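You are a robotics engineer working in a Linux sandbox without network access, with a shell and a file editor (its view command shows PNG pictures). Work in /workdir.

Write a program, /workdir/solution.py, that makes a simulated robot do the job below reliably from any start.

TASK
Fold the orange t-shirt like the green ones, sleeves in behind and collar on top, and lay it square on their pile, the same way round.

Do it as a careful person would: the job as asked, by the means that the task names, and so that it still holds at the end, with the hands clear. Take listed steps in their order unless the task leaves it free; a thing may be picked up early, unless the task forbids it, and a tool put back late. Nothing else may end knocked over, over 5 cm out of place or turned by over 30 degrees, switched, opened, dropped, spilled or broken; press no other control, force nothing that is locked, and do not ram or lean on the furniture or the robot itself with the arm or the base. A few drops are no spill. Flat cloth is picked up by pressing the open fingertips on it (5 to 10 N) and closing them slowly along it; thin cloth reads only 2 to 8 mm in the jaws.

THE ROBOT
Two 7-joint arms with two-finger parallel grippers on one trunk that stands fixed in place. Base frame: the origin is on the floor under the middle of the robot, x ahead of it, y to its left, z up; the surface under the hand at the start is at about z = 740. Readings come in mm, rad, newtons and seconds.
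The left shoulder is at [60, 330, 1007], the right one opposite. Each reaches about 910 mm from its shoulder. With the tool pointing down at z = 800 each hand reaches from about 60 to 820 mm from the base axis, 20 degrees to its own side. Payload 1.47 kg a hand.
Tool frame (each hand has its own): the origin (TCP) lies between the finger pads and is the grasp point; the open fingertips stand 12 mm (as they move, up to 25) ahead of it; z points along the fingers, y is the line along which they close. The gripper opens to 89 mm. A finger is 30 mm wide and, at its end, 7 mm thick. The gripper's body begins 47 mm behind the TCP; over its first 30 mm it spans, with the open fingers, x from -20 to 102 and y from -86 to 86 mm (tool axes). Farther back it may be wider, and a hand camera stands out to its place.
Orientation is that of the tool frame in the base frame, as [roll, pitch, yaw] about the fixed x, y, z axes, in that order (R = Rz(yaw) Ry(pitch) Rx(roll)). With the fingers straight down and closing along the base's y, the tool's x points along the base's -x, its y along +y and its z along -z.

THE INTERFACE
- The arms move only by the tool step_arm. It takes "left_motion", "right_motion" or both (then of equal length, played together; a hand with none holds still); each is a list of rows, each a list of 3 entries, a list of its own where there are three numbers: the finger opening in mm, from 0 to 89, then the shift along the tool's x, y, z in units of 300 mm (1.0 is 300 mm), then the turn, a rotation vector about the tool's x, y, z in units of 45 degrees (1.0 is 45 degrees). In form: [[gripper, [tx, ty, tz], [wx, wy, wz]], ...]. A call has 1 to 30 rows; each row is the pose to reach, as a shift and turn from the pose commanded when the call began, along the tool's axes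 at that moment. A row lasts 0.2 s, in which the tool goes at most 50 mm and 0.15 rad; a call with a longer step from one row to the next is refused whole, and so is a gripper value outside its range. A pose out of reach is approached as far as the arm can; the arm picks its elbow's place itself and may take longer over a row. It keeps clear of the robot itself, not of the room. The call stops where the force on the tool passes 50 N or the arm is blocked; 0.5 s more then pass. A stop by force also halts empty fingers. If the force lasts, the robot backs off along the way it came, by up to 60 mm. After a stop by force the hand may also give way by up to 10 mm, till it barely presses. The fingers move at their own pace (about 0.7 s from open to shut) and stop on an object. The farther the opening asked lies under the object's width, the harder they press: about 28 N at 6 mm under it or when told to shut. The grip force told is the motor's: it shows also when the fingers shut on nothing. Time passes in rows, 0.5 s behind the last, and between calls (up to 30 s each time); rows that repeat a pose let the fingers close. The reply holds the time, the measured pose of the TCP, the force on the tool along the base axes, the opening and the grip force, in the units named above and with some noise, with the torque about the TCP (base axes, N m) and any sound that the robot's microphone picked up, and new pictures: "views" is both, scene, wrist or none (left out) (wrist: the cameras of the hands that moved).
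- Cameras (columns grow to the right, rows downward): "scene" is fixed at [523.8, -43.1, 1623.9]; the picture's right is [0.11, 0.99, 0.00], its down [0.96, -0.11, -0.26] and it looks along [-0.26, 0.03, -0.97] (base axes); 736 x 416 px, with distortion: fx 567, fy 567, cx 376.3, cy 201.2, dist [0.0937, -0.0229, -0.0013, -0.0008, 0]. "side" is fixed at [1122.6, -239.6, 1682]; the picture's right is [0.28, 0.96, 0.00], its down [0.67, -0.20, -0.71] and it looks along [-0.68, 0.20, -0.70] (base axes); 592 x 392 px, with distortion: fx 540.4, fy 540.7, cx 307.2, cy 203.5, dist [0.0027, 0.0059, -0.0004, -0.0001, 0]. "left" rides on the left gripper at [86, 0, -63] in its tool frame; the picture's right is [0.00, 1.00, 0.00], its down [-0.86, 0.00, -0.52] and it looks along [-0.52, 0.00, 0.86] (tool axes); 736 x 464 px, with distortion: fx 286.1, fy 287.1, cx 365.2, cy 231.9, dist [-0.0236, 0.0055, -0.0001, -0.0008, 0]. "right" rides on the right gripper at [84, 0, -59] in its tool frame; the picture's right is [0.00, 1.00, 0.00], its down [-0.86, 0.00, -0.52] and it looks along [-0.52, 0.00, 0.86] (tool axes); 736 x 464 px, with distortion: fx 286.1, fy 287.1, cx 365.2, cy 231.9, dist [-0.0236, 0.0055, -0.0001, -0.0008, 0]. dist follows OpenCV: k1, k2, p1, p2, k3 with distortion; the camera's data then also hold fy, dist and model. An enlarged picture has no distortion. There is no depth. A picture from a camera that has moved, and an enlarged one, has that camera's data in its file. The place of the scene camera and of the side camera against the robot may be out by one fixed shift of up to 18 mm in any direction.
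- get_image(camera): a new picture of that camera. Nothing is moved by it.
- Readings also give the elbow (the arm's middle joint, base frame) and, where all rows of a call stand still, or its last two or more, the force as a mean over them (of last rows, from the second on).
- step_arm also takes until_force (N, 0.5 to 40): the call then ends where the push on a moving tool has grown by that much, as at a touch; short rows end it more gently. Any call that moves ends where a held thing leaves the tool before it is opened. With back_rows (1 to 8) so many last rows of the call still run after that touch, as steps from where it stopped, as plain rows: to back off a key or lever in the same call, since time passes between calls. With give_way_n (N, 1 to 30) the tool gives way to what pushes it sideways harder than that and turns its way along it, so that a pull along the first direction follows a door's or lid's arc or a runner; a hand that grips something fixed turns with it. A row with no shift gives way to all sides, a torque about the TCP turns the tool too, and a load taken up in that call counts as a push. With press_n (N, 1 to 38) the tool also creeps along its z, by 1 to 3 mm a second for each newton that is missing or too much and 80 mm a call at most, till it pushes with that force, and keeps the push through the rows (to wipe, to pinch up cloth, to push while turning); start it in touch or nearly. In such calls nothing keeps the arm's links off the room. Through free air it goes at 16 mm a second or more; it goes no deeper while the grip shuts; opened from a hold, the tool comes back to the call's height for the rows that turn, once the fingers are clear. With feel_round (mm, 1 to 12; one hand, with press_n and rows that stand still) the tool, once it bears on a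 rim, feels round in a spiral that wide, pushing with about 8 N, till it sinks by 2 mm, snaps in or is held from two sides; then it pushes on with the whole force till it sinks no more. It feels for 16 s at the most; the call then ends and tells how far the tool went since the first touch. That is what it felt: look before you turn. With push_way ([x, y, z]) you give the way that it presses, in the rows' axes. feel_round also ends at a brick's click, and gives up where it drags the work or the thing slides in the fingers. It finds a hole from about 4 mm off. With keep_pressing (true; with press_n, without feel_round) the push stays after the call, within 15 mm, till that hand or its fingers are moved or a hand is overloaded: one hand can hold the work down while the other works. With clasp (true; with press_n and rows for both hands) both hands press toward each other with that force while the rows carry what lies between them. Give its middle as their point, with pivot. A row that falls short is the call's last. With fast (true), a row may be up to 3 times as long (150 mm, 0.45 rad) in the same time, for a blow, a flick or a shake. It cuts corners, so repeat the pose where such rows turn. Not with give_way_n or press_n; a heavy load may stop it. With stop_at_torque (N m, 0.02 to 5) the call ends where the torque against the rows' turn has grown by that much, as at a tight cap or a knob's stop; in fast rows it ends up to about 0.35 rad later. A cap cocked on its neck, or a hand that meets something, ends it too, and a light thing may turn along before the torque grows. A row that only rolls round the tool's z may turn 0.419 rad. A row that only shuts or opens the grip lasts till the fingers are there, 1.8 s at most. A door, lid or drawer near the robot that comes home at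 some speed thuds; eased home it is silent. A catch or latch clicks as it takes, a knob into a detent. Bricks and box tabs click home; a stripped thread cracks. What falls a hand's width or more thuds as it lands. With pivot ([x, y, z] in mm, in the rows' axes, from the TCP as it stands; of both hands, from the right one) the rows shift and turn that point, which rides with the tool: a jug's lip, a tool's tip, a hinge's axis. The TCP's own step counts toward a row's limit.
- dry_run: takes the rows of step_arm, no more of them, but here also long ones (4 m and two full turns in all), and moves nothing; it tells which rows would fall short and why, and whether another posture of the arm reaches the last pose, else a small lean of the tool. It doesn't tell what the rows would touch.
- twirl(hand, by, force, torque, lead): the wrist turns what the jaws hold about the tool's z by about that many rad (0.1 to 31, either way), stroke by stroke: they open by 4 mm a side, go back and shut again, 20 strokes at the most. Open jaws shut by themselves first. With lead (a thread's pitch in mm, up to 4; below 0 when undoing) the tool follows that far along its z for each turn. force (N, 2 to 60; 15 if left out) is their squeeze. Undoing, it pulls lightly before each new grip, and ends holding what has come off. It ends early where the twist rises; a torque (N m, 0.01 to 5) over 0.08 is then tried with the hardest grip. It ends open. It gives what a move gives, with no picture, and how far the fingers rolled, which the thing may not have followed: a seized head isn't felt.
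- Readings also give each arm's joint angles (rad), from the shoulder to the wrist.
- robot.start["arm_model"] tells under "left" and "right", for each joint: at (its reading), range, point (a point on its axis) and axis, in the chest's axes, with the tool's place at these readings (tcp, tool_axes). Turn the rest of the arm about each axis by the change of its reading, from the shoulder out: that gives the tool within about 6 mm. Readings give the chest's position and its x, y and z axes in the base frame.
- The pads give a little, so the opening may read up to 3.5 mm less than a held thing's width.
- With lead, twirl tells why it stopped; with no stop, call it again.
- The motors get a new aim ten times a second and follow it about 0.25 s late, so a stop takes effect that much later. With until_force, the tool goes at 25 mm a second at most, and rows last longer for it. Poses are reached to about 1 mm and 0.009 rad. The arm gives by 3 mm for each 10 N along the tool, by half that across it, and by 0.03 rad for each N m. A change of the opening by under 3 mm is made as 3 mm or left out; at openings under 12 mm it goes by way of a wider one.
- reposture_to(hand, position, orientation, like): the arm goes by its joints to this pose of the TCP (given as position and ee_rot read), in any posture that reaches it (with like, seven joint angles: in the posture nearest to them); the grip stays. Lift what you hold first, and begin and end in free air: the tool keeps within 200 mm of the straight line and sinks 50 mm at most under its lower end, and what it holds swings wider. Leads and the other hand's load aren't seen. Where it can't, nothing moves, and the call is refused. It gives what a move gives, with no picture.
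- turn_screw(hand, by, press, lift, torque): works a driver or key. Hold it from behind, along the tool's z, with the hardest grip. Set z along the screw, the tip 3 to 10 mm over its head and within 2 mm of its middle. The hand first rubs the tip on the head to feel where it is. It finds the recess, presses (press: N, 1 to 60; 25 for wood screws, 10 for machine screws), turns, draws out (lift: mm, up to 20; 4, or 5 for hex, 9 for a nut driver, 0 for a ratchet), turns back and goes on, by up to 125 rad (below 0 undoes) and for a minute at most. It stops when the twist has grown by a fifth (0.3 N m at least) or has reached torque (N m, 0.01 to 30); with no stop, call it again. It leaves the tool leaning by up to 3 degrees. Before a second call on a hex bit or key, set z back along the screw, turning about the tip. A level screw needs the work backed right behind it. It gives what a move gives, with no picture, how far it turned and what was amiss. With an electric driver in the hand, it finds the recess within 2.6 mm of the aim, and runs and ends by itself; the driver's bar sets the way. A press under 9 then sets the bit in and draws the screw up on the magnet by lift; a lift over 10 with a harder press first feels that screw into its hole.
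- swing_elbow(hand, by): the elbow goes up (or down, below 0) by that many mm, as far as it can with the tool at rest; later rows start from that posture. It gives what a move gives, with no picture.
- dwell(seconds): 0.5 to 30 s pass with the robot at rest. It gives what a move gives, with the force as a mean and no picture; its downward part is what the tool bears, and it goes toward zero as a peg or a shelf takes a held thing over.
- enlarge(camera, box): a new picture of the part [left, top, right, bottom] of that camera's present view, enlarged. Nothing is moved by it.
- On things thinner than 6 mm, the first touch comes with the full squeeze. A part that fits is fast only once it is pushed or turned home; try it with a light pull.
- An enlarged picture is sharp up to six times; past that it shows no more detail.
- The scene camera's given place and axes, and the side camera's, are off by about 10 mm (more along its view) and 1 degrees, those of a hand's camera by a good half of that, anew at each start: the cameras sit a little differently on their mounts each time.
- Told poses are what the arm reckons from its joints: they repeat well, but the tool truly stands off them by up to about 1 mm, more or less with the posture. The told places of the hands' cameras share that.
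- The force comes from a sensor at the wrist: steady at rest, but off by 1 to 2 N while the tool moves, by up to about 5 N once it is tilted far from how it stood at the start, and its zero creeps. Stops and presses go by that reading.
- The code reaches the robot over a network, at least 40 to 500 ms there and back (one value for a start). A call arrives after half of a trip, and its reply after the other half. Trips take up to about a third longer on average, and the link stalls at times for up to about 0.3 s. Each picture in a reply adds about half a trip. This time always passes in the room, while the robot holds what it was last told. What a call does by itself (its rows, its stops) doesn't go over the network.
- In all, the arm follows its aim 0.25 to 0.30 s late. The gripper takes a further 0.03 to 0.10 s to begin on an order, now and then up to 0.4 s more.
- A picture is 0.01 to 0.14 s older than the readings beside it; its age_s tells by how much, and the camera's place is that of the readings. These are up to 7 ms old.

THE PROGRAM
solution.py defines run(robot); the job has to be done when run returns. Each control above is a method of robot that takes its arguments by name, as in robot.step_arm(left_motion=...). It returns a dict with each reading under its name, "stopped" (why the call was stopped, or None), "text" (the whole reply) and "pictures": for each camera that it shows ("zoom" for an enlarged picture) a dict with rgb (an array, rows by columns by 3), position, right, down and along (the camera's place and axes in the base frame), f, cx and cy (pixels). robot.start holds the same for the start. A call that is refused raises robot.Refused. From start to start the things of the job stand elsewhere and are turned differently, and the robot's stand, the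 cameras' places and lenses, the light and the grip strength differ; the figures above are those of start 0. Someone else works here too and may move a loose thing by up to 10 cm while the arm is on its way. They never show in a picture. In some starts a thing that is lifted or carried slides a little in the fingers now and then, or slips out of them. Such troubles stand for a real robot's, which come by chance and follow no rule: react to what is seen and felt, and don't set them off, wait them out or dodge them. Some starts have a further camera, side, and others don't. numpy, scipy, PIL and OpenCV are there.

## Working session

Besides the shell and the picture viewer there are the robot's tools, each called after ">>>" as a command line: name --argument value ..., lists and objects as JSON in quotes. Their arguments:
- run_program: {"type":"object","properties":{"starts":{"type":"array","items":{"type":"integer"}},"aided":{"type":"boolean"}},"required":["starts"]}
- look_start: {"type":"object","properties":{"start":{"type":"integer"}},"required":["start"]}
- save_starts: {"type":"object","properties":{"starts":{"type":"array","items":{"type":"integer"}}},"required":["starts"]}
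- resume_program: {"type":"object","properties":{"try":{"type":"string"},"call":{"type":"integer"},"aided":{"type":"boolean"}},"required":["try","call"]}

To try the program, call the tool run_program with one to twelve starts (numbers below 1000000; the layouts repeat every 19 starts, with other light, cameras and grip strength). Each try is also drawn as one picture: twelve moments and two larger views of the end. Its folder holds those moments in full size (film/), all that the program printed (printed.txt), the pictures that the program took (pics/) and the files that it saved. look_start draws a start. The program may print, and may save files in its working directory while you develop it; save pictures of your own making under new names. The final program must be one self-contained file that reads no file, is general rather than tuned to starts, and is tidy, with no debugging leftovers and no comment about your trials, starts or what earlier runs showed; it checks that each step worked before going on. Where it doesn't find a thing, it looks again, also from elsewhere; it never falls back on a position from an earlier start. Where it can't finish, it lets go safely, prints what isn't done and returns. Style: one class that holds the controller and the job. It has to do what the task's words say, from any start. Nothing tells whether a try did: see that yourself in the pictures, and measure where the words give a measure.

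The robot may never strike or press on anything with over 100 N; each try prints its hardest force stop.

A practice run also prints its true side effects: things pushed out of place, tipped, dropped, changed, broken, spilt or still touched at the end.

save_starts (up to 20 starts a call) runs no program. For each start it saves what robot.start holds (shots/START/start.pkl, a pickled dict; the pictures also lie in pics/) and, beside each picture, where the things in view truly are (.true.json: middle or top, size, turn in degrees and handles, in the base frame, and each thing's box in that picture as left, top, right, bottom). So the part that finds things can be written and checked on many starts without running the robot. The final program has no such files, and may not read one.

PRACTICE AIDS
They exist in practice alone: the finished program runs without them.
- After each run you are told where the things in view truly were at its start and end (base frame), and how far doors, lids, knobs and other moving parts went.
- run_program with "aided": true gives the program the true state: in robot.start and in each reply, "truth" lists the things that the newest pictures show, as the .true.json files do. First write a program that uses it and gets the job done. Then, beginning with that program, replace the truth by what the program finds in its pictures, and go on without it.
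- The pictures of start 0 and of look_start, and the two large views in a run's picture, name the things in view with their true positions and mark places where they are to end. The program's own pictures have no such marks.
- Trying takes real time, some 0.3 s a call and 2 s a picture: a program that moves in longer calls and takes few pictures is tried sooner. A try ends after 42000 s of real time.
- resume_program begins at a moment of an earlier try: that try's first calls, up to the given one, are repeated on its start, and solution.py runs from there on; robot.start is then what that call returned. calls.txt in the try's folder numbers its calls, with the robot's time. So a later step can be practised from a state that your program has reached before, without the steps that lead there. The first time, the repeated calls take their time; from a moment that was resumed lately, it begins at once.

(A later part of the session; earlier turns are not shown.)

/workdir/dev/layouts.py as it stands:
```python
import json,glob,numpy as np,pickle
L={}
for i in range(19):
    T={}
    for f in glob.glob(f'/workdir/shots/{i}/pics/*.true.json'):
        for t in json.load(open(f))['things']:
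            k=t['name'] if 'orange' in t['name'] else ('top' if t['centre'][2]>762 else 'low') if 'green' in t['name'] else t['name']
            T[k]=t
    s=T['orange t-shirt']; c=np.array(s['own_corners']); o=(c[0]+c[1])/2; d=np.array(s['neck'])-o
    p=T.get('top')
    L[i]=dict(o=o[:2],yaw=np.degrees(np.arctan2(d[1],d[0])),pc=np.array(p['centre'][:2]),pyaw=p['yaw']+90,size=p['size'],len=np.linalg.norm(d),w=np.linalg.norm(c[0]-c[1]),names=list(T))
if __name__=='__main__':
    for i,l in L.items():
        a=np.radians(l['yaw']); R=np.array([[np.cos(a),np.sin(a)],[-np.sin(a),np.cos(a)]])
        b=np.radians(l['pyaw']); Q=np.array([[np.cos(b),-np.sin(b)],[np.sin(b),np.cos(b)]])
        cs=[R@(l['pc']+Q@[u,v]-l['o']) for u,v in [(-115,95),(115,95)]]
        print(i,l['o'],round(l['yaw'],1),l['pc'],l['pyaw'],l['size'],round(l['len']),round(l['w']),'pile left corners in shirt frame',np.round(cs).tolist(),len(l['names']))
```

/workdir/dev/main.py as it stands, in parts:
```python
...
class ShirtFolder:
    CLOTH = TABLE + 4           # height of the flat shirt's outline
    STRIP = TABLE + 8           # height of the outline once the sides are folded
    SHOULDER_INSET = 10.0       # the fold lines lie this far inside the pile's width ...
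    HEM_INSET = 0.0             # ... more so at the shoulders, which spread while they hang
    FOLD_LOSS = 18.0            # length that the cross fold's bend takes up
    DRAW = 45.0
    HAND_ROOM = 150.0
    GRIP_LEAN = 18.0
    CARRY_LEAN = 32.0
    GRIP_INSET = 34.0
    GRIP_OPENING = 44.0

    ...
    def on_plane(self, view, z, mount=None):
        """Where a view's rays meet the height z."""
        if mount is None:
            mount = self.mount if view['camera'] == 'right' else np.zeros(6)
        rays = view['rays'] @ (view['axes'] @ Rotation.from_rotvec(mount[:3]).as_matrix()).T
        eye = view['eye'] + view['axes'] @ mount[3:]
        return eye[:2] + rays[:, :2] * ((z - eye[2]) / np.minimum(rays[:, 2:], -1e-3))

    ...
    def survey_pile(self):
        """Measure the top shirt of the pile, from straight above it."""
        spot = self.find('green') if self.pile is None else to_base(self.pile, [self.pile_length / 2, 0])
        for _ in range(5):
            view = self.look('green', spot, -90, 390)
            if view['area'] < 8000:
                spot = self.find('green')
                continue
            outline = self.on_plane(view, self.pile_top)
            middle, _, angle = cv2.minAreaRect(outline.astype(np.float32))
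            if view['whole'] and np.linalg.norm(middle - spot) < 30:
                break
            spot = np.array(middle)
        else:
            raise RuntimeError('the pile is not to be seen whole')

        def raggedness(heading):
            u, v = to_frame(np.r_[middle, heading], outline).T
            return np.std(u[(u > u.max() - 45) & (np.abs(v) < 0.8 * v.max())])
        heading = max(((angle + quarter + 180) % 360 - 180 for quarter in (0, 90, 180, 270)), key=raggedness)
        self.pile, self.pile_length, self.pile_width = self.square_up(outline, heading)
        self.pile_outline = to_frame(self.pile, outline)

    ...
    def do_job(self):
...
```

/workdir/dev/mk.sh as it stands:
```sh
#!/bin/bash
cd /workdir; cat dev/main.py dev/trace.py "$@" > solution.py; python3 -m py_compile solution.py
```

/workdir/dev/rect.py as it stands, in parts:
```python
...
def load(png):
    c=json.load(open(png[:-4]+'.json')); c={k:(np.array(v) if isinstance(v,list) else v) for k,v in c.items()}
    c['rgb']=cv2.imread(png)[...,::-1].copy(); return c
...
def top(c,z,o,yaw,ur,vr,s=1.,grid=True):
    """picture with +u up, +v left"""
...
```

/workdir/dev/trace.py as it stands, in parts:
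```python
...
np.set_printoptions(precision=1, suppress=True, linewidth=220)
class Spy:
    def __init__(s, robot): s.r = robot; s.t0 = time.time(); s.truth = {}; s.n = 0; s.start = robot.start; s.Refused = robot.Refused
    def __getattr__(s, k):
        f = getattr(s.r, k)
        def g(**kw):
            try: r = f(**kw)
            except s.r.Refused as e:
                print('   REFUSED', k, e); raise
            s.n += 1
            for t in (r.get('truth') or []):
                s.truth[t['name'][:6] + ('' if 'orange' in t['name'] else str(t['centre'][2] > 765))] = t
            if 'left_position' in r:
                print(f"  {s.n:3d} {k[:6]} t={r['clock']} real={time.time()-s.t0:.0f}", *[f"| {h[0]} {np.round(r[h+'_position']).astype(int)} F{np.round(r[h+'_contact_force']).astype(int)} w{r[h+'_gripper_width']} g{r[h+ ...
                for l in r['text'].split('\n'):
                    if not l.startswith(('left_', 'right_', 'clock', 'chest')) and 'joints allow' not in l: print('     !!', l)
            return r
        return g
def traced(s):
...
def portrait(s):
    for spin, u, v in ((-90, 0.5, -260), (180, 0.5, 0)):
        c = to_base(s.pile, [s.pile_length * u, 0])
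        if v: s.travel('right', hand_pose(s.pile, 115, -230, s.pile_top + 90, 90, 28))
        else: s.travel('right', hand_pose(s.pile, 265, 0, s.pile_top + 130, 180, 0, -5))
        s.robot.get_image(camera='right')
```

>>> run_program --starts '[19,22,31,32]' --aided true

```text
start 19: the program ran to its end; ended at 28 s after 20 calls; force stops 0; side effects: none; picture: runs/012_start19/film.png
truly, at the start (base frame, mm): orange t-shirt middle [495.0, -47.0, 742.0], its own corners (two of the hem, then the upper outer ends) [[257.0, 111.0, 742.0], [270.0, -222.0, 742.0], [620.0, -294.0, 743.0], [600.0, 210.0, 743.0]], the middle of its top edge [698.0, -39.0, 742.0], 100% lying open; folded green t-shirt middle [347.0, -464.0, 771.0], turned -89.0 degrees; folded green t-shirt middle [357.0, -460.0, 750.0], turned -92.0 degrees
truly, at the end (base frame, mm): orange t-shirt middle [495.0, -47.0, 742.0], its own corners (two of the hem, then the upper outer ends) [[257.0, 111.0, 742.0], [270.0, -222.0, 742.0], [620.0, -294.0, 743.0], [600.0, 210.0, 743.0]], the middle of its top edge [698.0, -39.0, 742.0], 100% lying open; folded green t-shirt middle [347.0, -464.0, 771.0], turned -89.0 degrees; folded green t-shirt middle [357.0, -460.0, 750.0], turned -92.0 degrees
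 -161 1144] F[0 0 0] w88.7 g0 q[ 0.  -0.2  0.2  1.8  0.3  1.5 -1.4]
    6 repost t=7.9 real=7 | l [ 400  430 1045] F[0 0 0] w88.7 g0 q[-0.6 -0.4  0.2  2.2  0.1  1.3 -1.2] | r [ 423 -117 1144] F[0 0 0] w88.7 g0 q[ 0.2 -0.4  0.3  2.  -0.   1.3  0.5]
    8 repost t=9.9 real=9 | l [ 400  430 1045] F[0 0 0] w88.7 g0 q[-0.6 -0.4  0.2  2.2  0.1  1.3 -1.2] | r [ 393 -234  983] F[0 0 0] w88.7 g0 q[ 0.  -0.5  0.4  2.5 -0.1  1.1  1.5]
== calibrate True
   mount [-0.3  0.2 -0.2] [ -3.    2.6 -16.2]
== survey_shirt [262.4 -57.2   2.4]
   TRUE corners [[2.0, 168.0], [1.0, -165.0], [347.0, -252.0], [349.0, 253.0]] own [[2.0, 168.0], [1.0, -165.0], [347.0, -252.0], [349.0, 253.0]] neck [436.   -0.4] top 748.0 open 1.0
   12 repost t=15.6 real=15 | l [ 400  430 1045] F[0 0 0] w88.7 g0 q[-0.6 -0.4  0.2  2.2  0.1  1.3 -1.2] | r [ 317 -527 1044] F[0 0 0] w88.7 g0 q[-1.  -0.4  0.1  2.2  0.2  1.6 -2.4]
== survey_pile None
   pile [ 237.  -467.5    2.2] 215.1 173.9 780.0
   true centre in my pile frame [110.1  -0.7] dyaw -1.2
   14 repost t=17.6 real=17 | l [ 400  430 1045] F[0 0 0] w88.7 g0 q[-0.6 -0.4  0.2  2.2  0.1  1.3 -1.2] | r [ 344 -463  935] F[0 0 0] w88.7 g0 q[-0.7 -0.5  0.2  2.6  0.1  1.  -1.4]
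   15 step_a t=18.8 real=18 | l [ 400  430 1045] F[0 0 0] w88.7 g0 q[-0.6 -0.4  0.2  2.2  0.1  1.3 -1.2] | r [ 344 -464  875] F[0 0 0] w0.0 g22 q[-0.7 -0.4  0.2  2.7  0.1  0.8 -1.4]
   16 step_a t=23.3 real=22 | l [ 400  430 1045] F[0 0 0] w88.7 g0 q[-0.6 -0.4  0.2  2.2  0.1  1.3 -1.2] | r [ 344 -464  806] F[0 0 0] w0.0 g22 q[-0.7 -0.2  0.3  2.8  0.1  0.6 -1.3]
     !! stopped in row 20 (right hand): the force on the tool changed by as much as was asked; the commanded pose now lies on the row's line, as far along as the tool got
   17 step_a t=24.7 real=24 | l [ 400  430 1045] F[0 1 0] w88.7 g0 q[-0.6 -0.4  0.2  2.2  0.1  1.3 -1.2] | r [ 345 -463  935] F[0 0 0] w0.0 g22 q[-0.6 -0.5  0.2  2.6  0.1  1.  -1.4]
   18 step_a t=26.1 real=25 | l [ 400  430 1045] F[0 1 0] w88.7 g0 q[-0.6 -0.4  0.2  2.2  0.1  1.3 -1.2] | r [ 344 -463  935] F[0 0 0] w88.7 g0 q[-0.6 -0.5  0.2  2.6  0.1  1.  -1.3]
== feel_pile_top None
   19 repost t=28.0 real=26 | l [ 400  430 1045] F[ 0  0 -1] w88.7 g0 q[-0.6 -0.4  0.2  2.2  0.1  1.3 -1.2] | r [ 345 -525 1044] F[0 0 0] w88.7 g0 q[-0.9 -0.3  0.1  2.1  0.3  1.6 -2.4]
== survey_pile None
   pile [ 237.8 -468.1    2.5] 216.2 173.6 781.1
   true centre in my pile frame [109.3  -0.6] dyaw -1.5
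== fold_line [[ 22.   86.8]
 [411.5  76.8]]
== first_fold (1, 45.0)

start 22: the program ran to its end; ended at 43 s after 22 calls; force stops 0; side effects: none; picture: runs/012_start22/film.png
truly, at the start (base frame, mm): orange t-shirt middle [460.0, -63.0, 742.0], its own corners (two of the hem, then the upper outer ends) [[222.0, 94.0, 742.0], [236.0, -239.0, 742.0], [586.0, -310.0, 743.0], [564.0, 194.0, 743.0]], the middle of its top edge [663.0, -54.0, 742.0], 100% lying open; folded green t-shirt middle [417.0, -433.0, 771.0], turned -109.0 degrees; folded green t-shirt middle [426.0, -431.0, 750.0], turned -112.0 degrees
truly, at the end (base frame, mm): orange t-shirt middle [460.0, -63.0, 742.0], its own corners (two of the hem, then the upper outer ends) [[222.0, 94.0, 742.0], [236.0, -239.0, 742.0], [586.0, -310.0, 743.0], [564.0, 194.0, 743.0]], the middle of its top edge [663.0, -54.0, 742.0], 100% lying open; folded green t-shirt middle [417.0, -433.0, 771.0], turned -109.0 degrees; folded green t-shirt middle [426.0, -431.0, 750.0], turned -112.0 degrees
-123 1144] F[0 0 0] w88.8 g0 q[ 0.3 -0.5  0.3  2.1 -0.   1.3  0.5]
    8 repost t=16.5 real=13 | l [ 400  430 1045] F[0 0 0] w88.8 g0 q[-0.6 -0.4  0.2  2.2  0.1  1.3 -1.2] | r [ 356 -240  983] F[0 0 0] w88.8 g0 q[ 0.1 -0.7  0.4  2.6 -0.1  1.1  1.4]
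== calibrate True
   mount [-0.2  0.2 -0.1] [ 1.8  4.3 -1.4]
== survey_shirt [227.8 -74.    2.8]
   TRUE corners [[2.0, 168.0], [0.0, -165.0], [346.0, -253.0], [349.0, 251.0]] own [[2.0, 168.0], [0.0, -165.0], [346.0, -253.0], [349.0, 251.0]] neck [435.6  -1.5] top 749.0 open 1.0
   12 repost t=24.1 real=20 | l [ 400  430 1045] F[0 0 0] w88.8 g0 q[-0.6 -0.4  0.2  2.2  0.1  1.3 -1.2] | r [ 383 -476 1044] F[0 0 0] w88.8 g0 q[-0.7 -0.3  0.1  2.1  0.3  1.5 -2.2]
   14 repost t=26.2 real=23 | l [ 400  430 1045] F[0 0 0] w88.8 g0 q[-0.6 -0.4  0.2  2.2  0.1  1.3 -1.2] | r [ 415 -493 1044] F[0 0 0] w88.8 g0 q[-0.7 -0.2  0.1  2.   0.3  1.5 -2.2]
== survey_pile None
   pile [ 312.7 -400.   -17.5] 216.6 174.4 780.0
   true centre in my pile frame [109.4  -0.1] dyaw -1.5
   16 repost t=29.6 real=26 | l [ 400  430 1045] F[0 0 0] w88.8 g0 q[-0.6 -0.4  0.2  2.2  0.1  1.3 -1.2] | r [ 416 -433  935] F[0 0 0] w88.8 g0 q[-0.6 -0.3  0.3  2.4  0.1  1.  -0.8]
   17 step_a t=31.0 real=27 | l [ 400  430 1045] F[0 0 0] w88.8 g0 q[-0.6 -0.4  0.2  2.2  0.1  1.3 -1.2] | r [ 416 -433  875] F[0 0 0] w0.0 g22 q[-0.6 -0.2  0.3  2.5  0.1  0.8 -0.8]
   18 step_a t=35.9 real=31 | l [ 400  430 1045] F[-1  0  0] w88.8 g0 q[-0.6 -0.4  0.2  2.2  0.1  1.3 -1.2] | r [ 416 -432  806] F[0 0 0] w0.0 g22 q[-0.6 -0.   0.3  2.6  0.   0.6 -0.8]
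     !! stopped in row 20 (right hand): the force on the tool changed by as much as was asked; the commanded pose now lies on the row's line, as far along as the tool got
   19 step_a t=37.7 real=33 | l [ 400  430 1045] F[0 0 0] w88.8 g0 q[-0.6 -0.4  0.2  2.2  0.1  1.3 -1.2] | r [ 416 -432  935] F[0 0 0] w0.0 g23 q[-0.5 -0.3  0.2  2.4  0.1  1.  -0.8]
   20 step_a t=39.5 real=34 | l [ 400  430 1045] F[0 0 0] w88.8 g0 q[-0.6 -0.4  0.2  2.2  0.1  1.3 -1.2] | r [ 416 -432  935] F[0 0 0] w88.8 g0 q[-0.5 -0.3  0.2  2.4  0.1  1.  -0.8]
== feel_pile_top None
   21 repost t=42.2 real=36 | l [ 400  430 1045] F[0 0 0] w88.8 g0 q[-0.6 -0.4  0.2  2.2  0.1  1.3 -1.2] | r [ 417 -495 1043] F[0 0 0] w88.8 g0 q[-0.7 -0.2  0.1  2.   0.3  1.5 -2.2]
== survey_pile None
   pile [ 313.2 -400.1  -17.6] 216.3 173.7 780.6
   true centre in my pile frame [108.9  -0. ] dyaw -1.4
== fold_line [[ 22.   86.9]
 [410.7  76.9]]
== first_fold (1, 45.0)

start 31: the program ran to its end; ended at 32 s after 20 calls; force stops 0; side effects: none; picture: runs/012_start31/film.png
truly, at the start (base frame, mm): orange t-shirt middle [518.0, 140.0, 742.0], its own corners (two of the hem, then the upper outer ends) [[251.0, 240.0, 742.0], [338.0, -82.0, 742.0], [694.0, -74.0, 743.0], [562.0, 413.0, 743.0]], the middle of its top edge [714.0, 193.0, 742.0], 100% lying open; folded green t-shirt middle [383.0, -262.0, 771.0], turned -101.0 degrees; folded green t-shirt middle [393.0, -264.0, 750.0], turned -104.0 degrees
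truly, at the end (base frame, mm): orange t-shirt middle [518.0, 140.0, 742.0], its own corners (two of the hem, then the upper outer ends) [[251.0, 240.0, 742.0], [338.0, -82.0, 742.0], [694.0, -74.0, 743.0], [562.0, 413.0, 743.0]], the middle of its top edge [714.0, 193.0, 742.0], 100% lying open; folded green t-shirt middle [383.0, -263.0, 771.0], turned -101.0 degrees; folded green t-shirt middle [393.0, -264.0, 750.0], turned -104.0 degrees
 [ 477   47 1143] F[0 0 0] w88.9 g0 q[ 0.4  0.2  0.3  1.4  0.2  1.4 -0.9]
    6 repost t=9.2 real=7 | l [ 400  430 1045] F[0 0 0] w88.9 g0 q[-0.6 -0.4  0.2  2.2  0.1  1.3 -1.2] | r [ 460   78 1144] F[0 0 0] w88.9 g0 q[ 0.6  0.2  0.3  1.4 -0.3  1.4  1. ]
    8 repost t=11.4 real=9 | l [ 400  430 1045] F[0 0 0] w88.9 g0 q[-0.6 -0.4  0.2  2.2  0.1  1.3 -1.2] | r [431 -39 984] F[0 0 0] w88.9 g0 q[ 0.6  0.1  0.2  1.9 -0.3  1.3  2. ]
== calibrate True
   mount [-1.  -0.2 -1. ] [-7.7  3.2 -2. ]
== survey_shirt [294.1  76.4  15.9]
   TRUE corners [[3.0, 169.0], [-1.0, -164.0], [344.0, -254.0], [350.0, 250.0]] own [[3.0, 169.0], [-1.0, -164.0], [344.0, -254.0], [350.0, 250.0]] neck [435.8  -2.7] top 749.0 open 1.0
   12 repost t=17.7 real=15 | l [ 400  430 1045] F[0 0 0] w88.9 g0 q[-0.6 -0.4  0.2  2.2  0.1  1.3 -1.2] | r [ 350 -324 1043] F[0 0 0] w88.9 g0 q[-0.4 -0.6  0.1  2.4  0.4  1.5 -1.9]
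== survey_pile None
   pile [ 272.2 -242.9   -9.8] 217.2 174.8 780.0
   true centre in my pile frame [112.4  -0.1] dyaw -1.2
   14 repost t=20.5 real=18 | l [ 400  430 1045] F[0 0 0] w88.9 g0 q[-0.6 -0.4  0.2  2.2  0.1  1.3 -1.2] | r [ 379 -261  935] F[0 0 0] w88.9 g0 q[-0.1 -0.5  0.3  2.6  0.1  1.  -0.5]
   15 step_a t=21.5 real=19 | l [ 400  430 1045] F[0 0 0] w88.9 g0 q[-0.6 -0.4  0.2  2.2  0.1  1.3 -1.2] | r [ 379 -262  875] F[0 0 0] w0.0 g22 q[-0.1 -0.4  0.3  2.7  0.1  0.8 -0.5]
   16 step_a t=26.2 real=23 | l [ 400  430 1045] F[0 0 0] w88.9 g0 q[-0.6 -0.4  0.2  2.2  0.1  1.3 -1.2] | r [ 380 -261  805] F[0 0 0] w0.0 g22 q[-0.1 -0.2  0.3  2.7  0.1  0.6 -0.5]
     !! stopped in row 20 (right hand): the force on the tool changed by as much as was asked; the commanded pose now lies on the row's line, as far along as the tool got
   17 step_a t=27.7 real=25 | l [ 400  430 1045] F[0 0 0] w88.9 g0 q[-0.6 -0.4  0.2  2.2  0.1  1.3 -1.2] | r [ 379 -262  935] F[0 0 0] w0.0 g22 q[-0.  -0.5  0.2  2.6  0.1  1.  -0.5]
   18 step_a t=29.2 real=26 | l [ 400  430 1045] F[0 0 0] w88.9 g0 q[-0.6 -0.4  0.2  2.2  0.1  1.3 -1.2] | r [ 379 -262  935] F[0 0 0] w88.9 g0 q[-0.1 -0.5  0.2  2.6  0.1  1.  -0.5]
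== feel_pile_top None
   19 repost t=31.6 real=28 | l [ 400  430 1045] F[0 0 0] w88.9 g0 q[-0.6 -0.4  0.2  2.2  0.1  1.3 -1.2] | r [ 380 -323 1043] F[0 0 0] w88.9 g0 q[-0.4 -0.5  0.1  2.3  0.4  1.4 -1.9]
== survey_pile None
   pile [ 273.2 -243.3   -9.8] 217.1 174.5 780.4
   true centre in my pile frame [111.6  -0.9] dyaw -1.2
== fold_line [[ 22.   87.3]
 [411.9  77.3]]
== first_fold (1, 45.0)

start 32: the program ran to its end; ended at 30 s after 22 calls; force stops 0; side effects: none; picture: runs/012_start32/film.png
truly, at the start (base frame, mm): orange t-shirt middle [549.0, 81.0, 742.0], its own corners (two of the hem, then the upper outer ends) [[299.0, 217.0, 742.0], [340.0, -113.0, 742.0], [693.0, -155.0, 742.0], [632.0, 345.0, 743.0]], the middle of its top edge [750.0, 106.0, 742.0], 100% lying open; folded green t-shirt middle [542.0, -356.0, 771.0], turned -73.0 degrees; folded green t-shirt middle [552.0, -345.0, 750.0], turned -76.0 degrees
truly, at the end (base frame, mm): orange t-shirt middle [549.0, 81.0, 742.0], its own corners (two of the hem, then the upper outer ends) [[299.0, 217.0, 742.0], [340.0, -113.0, 742.0], [693.0, -155.0, 742.0], [632.0, 345.0, 743.0]], the middle of its top edge [750.0, 106.0, 742.0], 100% lying open; folded green t-shirt middle [542.0, -356.0, 771.0], turned -73.0 degrees; folded green t-shirt middle [552.0, -345.0, 750.0], turned -76.0 degrees
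F[0 0 1] w88.7 g0 q[ 0.6  0.1  0.2  1.5 -0.2  1.3  0.8]
    8 repost t=10.5 real=9 | l [ 400  430 1045] F[0 0 0] w88.7 g0 q[-0.6 -0.4  0.2  2.2  0.1  1.3 -1.2] | r [ 457 -102  984] F[0 1 0] w88.7 g0 q[ 0.5 -0.   0.1  2.  -0.3  1.2  1.8]
== calibrate True
   mount [-0.1  0.1 -0.7] [-7.2 -1.5  5.4]
== survey_shirt [319.1  52.1   7.5]
   TRUE corners [[2.0, 166.0], [-1.0, -166.0], [344.0, -254.0], [349.0, 249.0]] own [[2.0, 166.0], [-1.0, -166.0], [344.0, -254.0], [349.0, 249.0]] neck [434.3  -3.1] top 748.0 open 1.0
   12 repost t=14.2 real=14 | l [ 400  430 1045] F[0 0 0] w88.7 g0 q[-0.6 -0.4  0.2  2.2  0.1  1.3 -1.2] | r [ 406  -94 1173] F[ 0 -1  0] w88.7 g0 q[ 0.3 -0.4  0.2  1.9  0.2  1.3 -0.3]
   14 repost t=17.1 real=16 | l [ 400  430 1045] F[0 0 0] w88.7 g0 q[-0.6 -0.4  0.2  2.2  0.1  1.3 -1.2] | r [ 551 -442 1043] F[ 0 -1  0] w88.7 g0 q[-0.5  0.2  0.2  1.6  0.3  1.5 -2. ]
== survey_pile None
   pile [ 438.1 -388.6   17.6] 216.5 174.0 780.0
   true centre in my pile frame [108.9  -0.3] dyaw -0.6
   16 repost t=18.9 real=18 | l [ 400  430 1045] F[0 0 0] w88.7 g0 q[-0.6 -0.4  0.2  2.2  0.1  1.3 -1.2] | r [ 542 -356  935] F[0 0 0] w88.7 g0 q[-0.3  0.1  0.3  2.  -0.   1.  -1.1]
   17 step_a t=20.4 real=19 | l [ 400  430 1045] F[0 0 0] w88.7 g0 q[-0.6 -0.4  0.2  2.2  0.1  1.3 -1.2] | r [ 541 -356  875] F[0 0 0] w0.0 g23 q[-0.3  0.2  0.3  2.1 -0.1  0.9 -1.1]
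   18 step_a t=25.0 real=23 | l [ 400  430 1045] F[0 0 0] w88.7 g0 q[-0.6 -0.4  0.2  2.2  0.1  1.3 -1.2] | r [ 541 -356  806] F[-1  0  0] w0.0 g23 q[-0.3  0.3  0.2  2.2 -0.1  0.7 -1.1]
     !! stopped in row 20 (right hand): the force on the tool changed by as much as was asked; the commanded pose now lies on the row's line, as far along as the tool got
   19 step_a t=26.3 real=25 | l [ 400  430 1045] F[0 0 0] w88.7 g0 q[-0.6 -0.4  0.2  2.2  0.1  1.3 -1.2] | r [ 540 -355  934] F[0 0 0] w0.0 g23 q[-0.3  0.1  0.3  2.1 -0.   1.  -1.1]
   20 step_a t=27.7 real=26 | l [ 400  430 1045] F[0 0 0] w88.7 g0 q[-0.6 -0.4  0.2  2.2  0.1  1.3 -1.2] | r [ 540 -355  935] F[0 0 0] w88.7 g0 q[-0.3  0.1  0.3  2.1 -0.   1.  -1.1]
== feel_pile_top None
   21 repost t=29.6 real=27 | l [ 400  430 1045] F[0 0 0] w88.7 g0 q[-0.6 -0.4  0.2  2.2  0.1  1.3 -1.2] | r [ 542 -418 1044] F[ 0 -1  0] w88.7 g0 q[-0.5  0.1  0.2  1.7  0.3  1.4 -1.9]
== survey_pile None
   pile [ 438.1 -388.    17.5] 215.7 173.8 780.9
   true centre in my pile frame [108.7  -0.7] dyaw -0.5
== fold_line [[ 22.   86.9]
 [412.9  76.9]]
== first_fold (-1, 45.0)
```

```bash
cd /workdir && cat > dev/off3.py <<'E'
import sys,glob; sys.path.insert(0,'/workdir/dev')
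from rect import *
from layouts import L
out=[]
for st in (19,22,32):
    f=sorted(glob.glob(f'/workdir/runs/012_start{st}/pics/*_right.png'))[-1]
    c=load(f); l=L[st%19]
    m={19:([-.3,.2,-.2],[-3,2.6,-16.2]),22:([-.2,.2,-.1],[1.8,4.3,-1.4]),32:([-.1,.1,-.7],[-7.2,-1.5,5.4])}[st]
    from scipy.spatial.transform import Rotation
    A=np.array([c[k] for k in('right','down','along')]).T; c['position']=c['position']+A@m[1]; A=A@Rotation.from_rotvec(m[0],degrees=True).as_matrix()
    c['right'],c['down'],c['along']=A.T
    c['rgb']=(255*(c['rgb']/255.)**0.6).astype('u1')
    im=top(c,780,l['pc'],l['pyaw'],(-150,150),(-125,125),2.5,grid=False)
    cv2.rectangle(im,(int((125-94.5)*2.5),int((150-114.5)*2.5)),(int((125+94.5)*2.5),int((150+114.5)*2.5)),(0,0,255),1)
    out.append(im)
cv2.imwrite('/workdir/viz/a.png',np.hstack(out))
E
python3 dev/off3.py
```

```text
(no output)
```

View /workdir/viz/a.png

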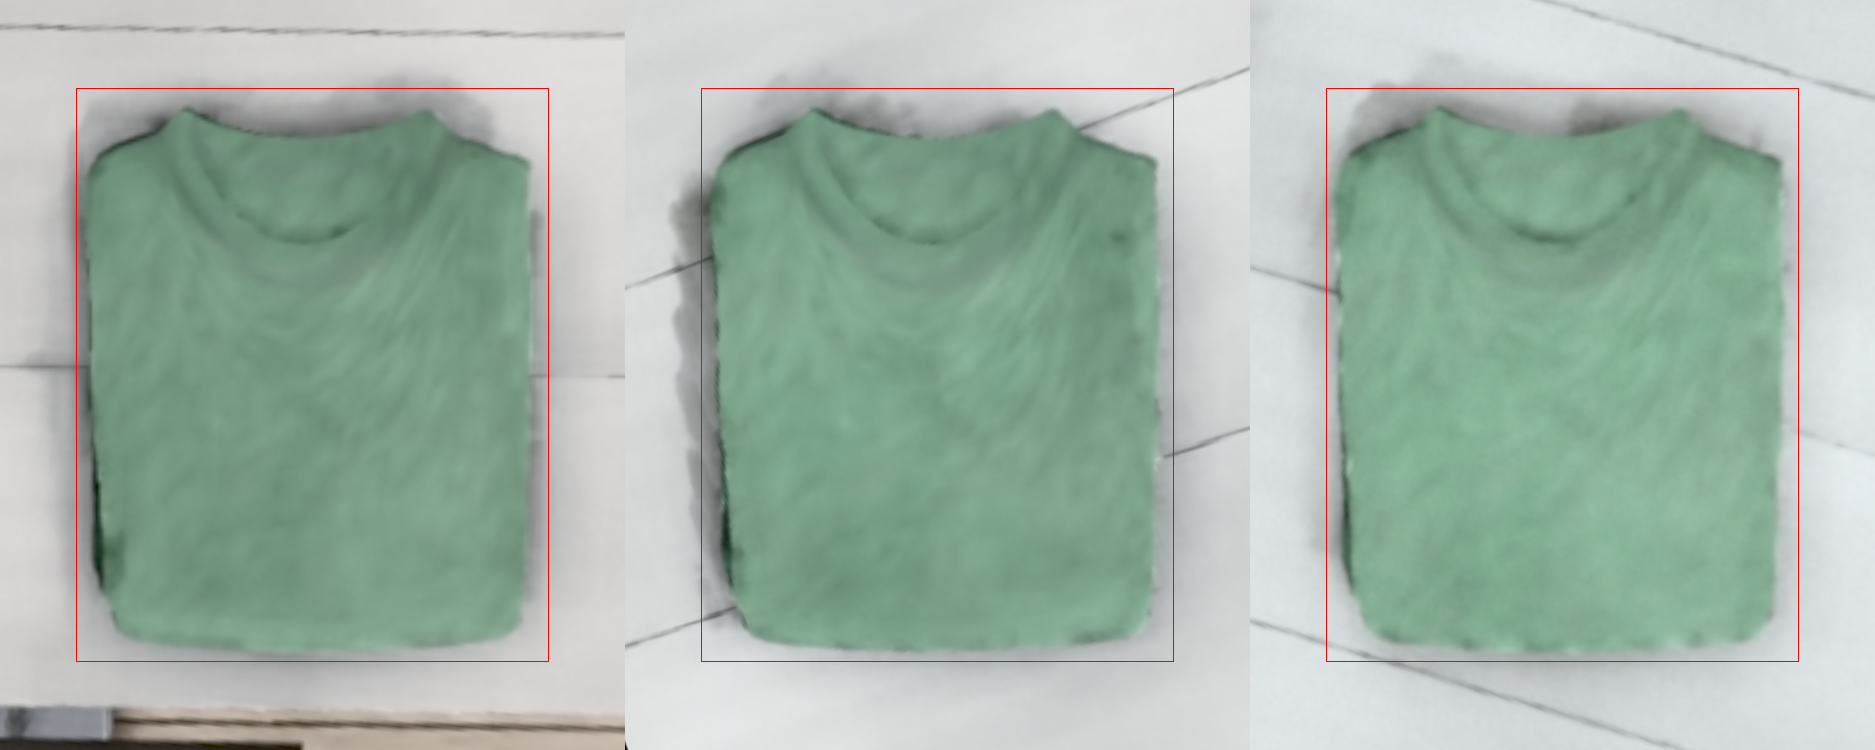

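```bash
cd /workdir && python3 - <<'E'
s=open('/workdir/dev/main.py').read()
s=s.replace("outline = self.on_plane(view, self.pile_top)","outline = self.on_plane(view, self.pile_top - 10)")
s=s.replace("SHOULDER_INSET = 10.0","SHOULDER_INSET = 7.5 ").replace("HEM_INSET = 0.0  ","HEM_INSET = -2.5 ")
open('/workdir/dev/main.py','w').write(s)
s=open('/workdir/dev/trace.py').read()
s=s.replace("class Spy:","""import builtins
def print(*a):
    with open('trace.txt', 'a') as f: builtins.print(*a, file=f)
class Spy:""")
open('/workdir/dev/trace.py','w').write(s)
E
cat > dev/t2.py <<'E'
def run(robot):
    s = traced(ShirtFolder(Spy(robot)))
    builtins.print(s.do_job())
    portrait(s)
E
dev/mk.sh dev/t2.py
```

```text
(no output)
```

>>> run_program --starts '[19,22,26,28,31,32,34,35]' --aided true

```text
start 19: the program ran to its end; ended at 162 s after 70 calls; force stops 0; side effects: none; picture: runs/013_start19/film.png
truly, at the start (base frame, mm): orange t-shirt middle [495.0, -47.0, 742.0], its own corners (two of the hem, then the upper outer ends) [[257.0, 111.0, 742.0], [270.0, -222.0, 742.0], [620.0, -294.0, 743.0], [600.0, 210.0, 743.0]], the middle of its top edge [698.0, -39.0, 742.0], 100% lying open; folded green t-shirt middle [347.0, -464.0, 771.0], turned -89.0 degrees; folded green t-shirt middle [357.0, -460.0, 750.0], turned -92.0 degrees
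truly, at the end (base frame, mm): orange t-shirt middle [332.0, -463.0, 794.0], its own corners (two of the hem, then the upper outer ends) [[394.0, -405.0, 786.0], [411.0, -534.0, 795.0], [402.0, -460.0, 792.0], [403.0, -426.0, 783.0]], the middle of its top edge [451.0, -469.0, 783.0], 33% lying open; folded green t-shirt middle [347.0, -464.0, 771.0], turned -89.0 degrees; folded green t-shirt middle [357.0, -460.0, 750.0], turned -92.0 degrees
[13.3  4.6 25.2 26.3]

start 22: the program ran to its end; ended at 194 s after 72 calls; force stops 0; side effects: none; picture: runs/013_start22/film.png
truly, at the start (base frame, mm): orange t-shirt middle [460.0, -63.0, 742.0], its own corners (two of the hem, then the upper outer ends) [[222.0, 94.0, 742.0], [236.0, -239.0, 742.0], [586.0, -310.0, 743.0], [564.0, 194.0, 743.0]], the middle of its top edge [663.0, -54.0, 742.0], 100% lying open; folded green t-shirt middle [417.0, -433.0, 771.0], turned -109.0 degrees; folded green t-shirt middle [426.0, -431.0, 750.0], turned -112.0 degrees
truly, at the end (base frame, mm): orange t-shirt middle [406.0, -431.0, 794.0], its own corners (two of the hem, then the upper outer ends) [[498.0, -392.0, 787.0], [455.0, -525.0, 790.0], [455.0, -434.0, 793.0], [501.0, -405.0, 784.0]], the middle of its top edge [518.0, -485.0, 783.0], 34% lying open; folded green t-shirt middle [417.0, -433.0, 771.0], turned -109.0 degrees; folded green t-shirt middle [426.0, -431.0, 750.0], turned -112.0 degrees
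[ 8.  13.4 27.9 28.4]

start 26: the program ran to its end; ended at 154 s after 72 calls; force stops 0; side effects: none; picture: runs/013_start26/film.png
truly, at the start (base frame, mm): orange t-shirt middle [470.0, 42.0, 742.0], its own corners (two of the hem, then the upper outer ends) [[230.0, 196.0, 742.0], [248.0, -137.0, 742.0], [598.0, -204.0, 743.0], [571.0, 300.0, 743.0]], the middle of its top edge [673.0, 52.0, 742.0], 100% lying open; folded green t-shirt middle [387.0, -375.0, 771.0], turned -80.0 degrees; folded green t-shirt middle [398.0, -363.0, 750.0], turned -83.0 degrees
truly, at the end (base frame, mm): orange t-shirt middle [372.0, -376.0, 795.0], its own corners (two of the hem, then the upper outer ends) [[420.0, -316.0, 788.0], [451.0, -420.0, 795.0], [461.0, -408.0, 783.0], [414.0, -389.0, 787.0]], the middle of its top edge [491.0, -329.0, 783.0], 34% lying open; folded green t-shirt middle [387.0, -375.0, 771.0], turned -80.0 degrees; folded green t-shirt middle [398.0, -363.0, 750.0], turned -83.0 degrees
[11.7 12.4 20.2 21.6]

start 28: the program ran to its end; ended at 189 s after 72 calls; force stops 0; side effects: none; picture: runs/013_start28/film.png
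truly, at the start (base frame, mm): orange t-shirt middle [483.0, 164.0, 742.0], its own corners (two of the hem, then the upper outer ends) [[240.0, 313.0, 742.0], [264.0, -19.0, 742.0], [616.0, -80.0, 743.0], [579.0, 424.0, 743.0]], the middle of its top edge [685.0, 179.0, 742.0], 100% lying open; folded green t-shirt middle [433.0, -343.0, 771.0], turned -109.0 degrees; folded green t-shirt middle [442.0, -341.0, 750.0], turned -111.0 degrees
truly, at the end (base frame, mm): orange t-shirt middle [415.0, -339.0, 796.0], its own corners (two of the hem, then the upper outer ends) [[509.0, -317.0, 787.0], [444.0, -420.0, 795.0], [458.0, -353.0, 787.0], [467.0, -357.0, 789.0]], the middle of its top edge [533.0, -370.0, 783.0], 33% lying open; folded green t-shirt middle [433.0, -343.0, 771.0], turned -109.0 degrees; folded green t-shirt middle [442.0, -341.0, 750.0], turned -111.0 degrees
[17.1  4.6 20.4 19.1]

start 31: the program ran to its end; ended at 171 s after 72 calls; force stops 0; side effects: none; picture: runs/013_start31/film.png
truly, at the start (base frame, mm): orange t-shirt middle [518.0, 140.0, 742.0], its own corners (two of the hem, then the upper outer ends) [[251.0, 240.0, 742.0], [338.0, -82.0, 742.0], [694.0, -74.0, 743.0], [562.0, 413.0, 743.0]], the middle of its top edge [714.0, 193.0, 742.0], 100% lying open; folded green t-shirt middle [383.0, -262.0, 771.0], turned -101.0 degrees; folded green t-shirt middle [393.0, -264.0, 750.0], turned -104.0 degrees
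truly, at the end (base frame, mm): orange t-shirt middle [364.0, -261.0, 795.0], its own corners (two of the hem, then the upper outer ends) [[432.0, -201.0, 793.0], [420.0, -338.0, 786.0], [414.0, -254.0, 788.0], [431.0, -252.0, 790.0]], the middle of its top edge [484.0, -300.0, 783.0], 33% lying open; folded green t-shirt middle [382.0, -263.0, 771.0], turned -101.0 degrees; folded green t-shirt middle [392.0, -264.0, 750.0], turned -104.0 degrees
[16.9  7.8 20.6 17.3]

start 32: the program ran to its end; ended at 155 s after 72 calls; force stops 0; side effects: none; picture: runs/013_start32/film.png
truly, at the start (base frame, mm): orange t-shirt middle [549.0, 81.0, 742.0], its own corners (two of the hem, then the upper outer ends) [[299.0, 217.0, 742.0], [340.0, -113.0, 742.0], [693.0, -155.0, 742.0], [632.0, 345.0, 743.0]], the middle of its top edge [750.0, 106.0, 742.0], 100% lying open; folded green t-shirt middle [542.0, -356.0, 771.0], turned -73.0 degrees; folded green t-shirt middle [552.0, -345.0, 750.0], turned -76.0 degrees
truly, at the end (base frame, mm): orange t-shirt middle [525.0, -359.0, 797.0], its own corners (two of the hem, then the upper outer ends) [[572.0, -274.0, 787.0], [584.0, -388.0, 785.0], [578.0, -363.0, 789.0], [573.0, -345.0, 788.0]], the middle of its top edge [646.0, -322.0, 783.0], 33% lying open; folded green t-shirt middle [542.0, -356.0, 771.0], turned -73.0 degrees; folded green t-shirt middle [552.0, -345.0, 750.0], turned -76.0 degrees
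[10.3  9.  22.  16.4]

start 34: the program ran to its end; ended at 179 s after 72 calls; force stops 0; side effects: none; picture: runs/013_start34/film.png
truly, at the start (base frame, mm): orange t-shirt middle [472.0, -11.0, 742.0], its own corners (two of the hem, then the upper outer ends) [[225.0, 131.0, 742.0], [259.0, -200.0, 742.0], [612.0, -251.0, 743.0], [561.0, 251.0, 743.0]], the middle of its top edge [674.0, 9.0, 742.0], 100% lying open; folded green t-shirt middle [418.0, -399.0, 771.0], turned -54.0 degrees; folded green t-shirt middle [422.0, -393.0, 750.0], turned -57.0 degrees
truly, at the end (base frame, mm): orange t-shirt middle [408.0, -405.0, 794.0], its own corners (two of the hem, then the upper outer ends) [[423.0, -318.0, 789.0], [512.0, -409.0, 784.0], [446.0, -346.0, 796.0], [445.0, -351.0, 785.0]], the middle of its top edge [519.0, -351.0, 783.0], 33% lying open; folded green t-shirt middle [418.0, -399.0, 771.0], turned -54.0 degrees; folded green t-shirt middle [422.0, -393.0, 750.0], turned -57.0 degrees
[ 8.4 10.8 30.1 29.4]

start 35: the program ran to its end; ended at 173 s after 70 calls; force stops 0; side effects: none; picture: runs/013_start35/film.png
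truly, at the start (base frame, mm): orange t-shirt middle [491.0, -56.0, 742.0], its own corners (two of the hem, then the upper outer ends) [[243.0, 84.0, 742.0], [279.0, -247.0, 742.0], [633.0, -294.0, 743.0], [577.0, 207.0, 743.0]], the middle of its top edge [693.0, -34.0, 742.0], 100% lying open; folded green t-shirt middle [375.0, -366.0, 771.0], turned -90.0 degrees; folded green t-shirt middle [385.0, -363.0, 750.0], turned -93.0 degrees
truly, at the end (base frame, mm): orange t-shirt middle [367.0, -361.0, 796.0], its own corners (two of the hem, then the upper outer ends) [[419.0, -312.0, 783.0], [436.0, -435.0, 785.0], [424.0, -341.0, 793.0], [435.0, -305.0, 783.0]], the middle of its top edge [489.0, -375.0, 783.0], 32% lying open; folded green t-shirt middle [375.0, -366.0, 771.0], turned -90.0 degrees; folded green t-shirt middle [385.0, -363.0, 750.0], turned -93.0 degrees
[ 3.1 11.5 15.4 24.9]
```

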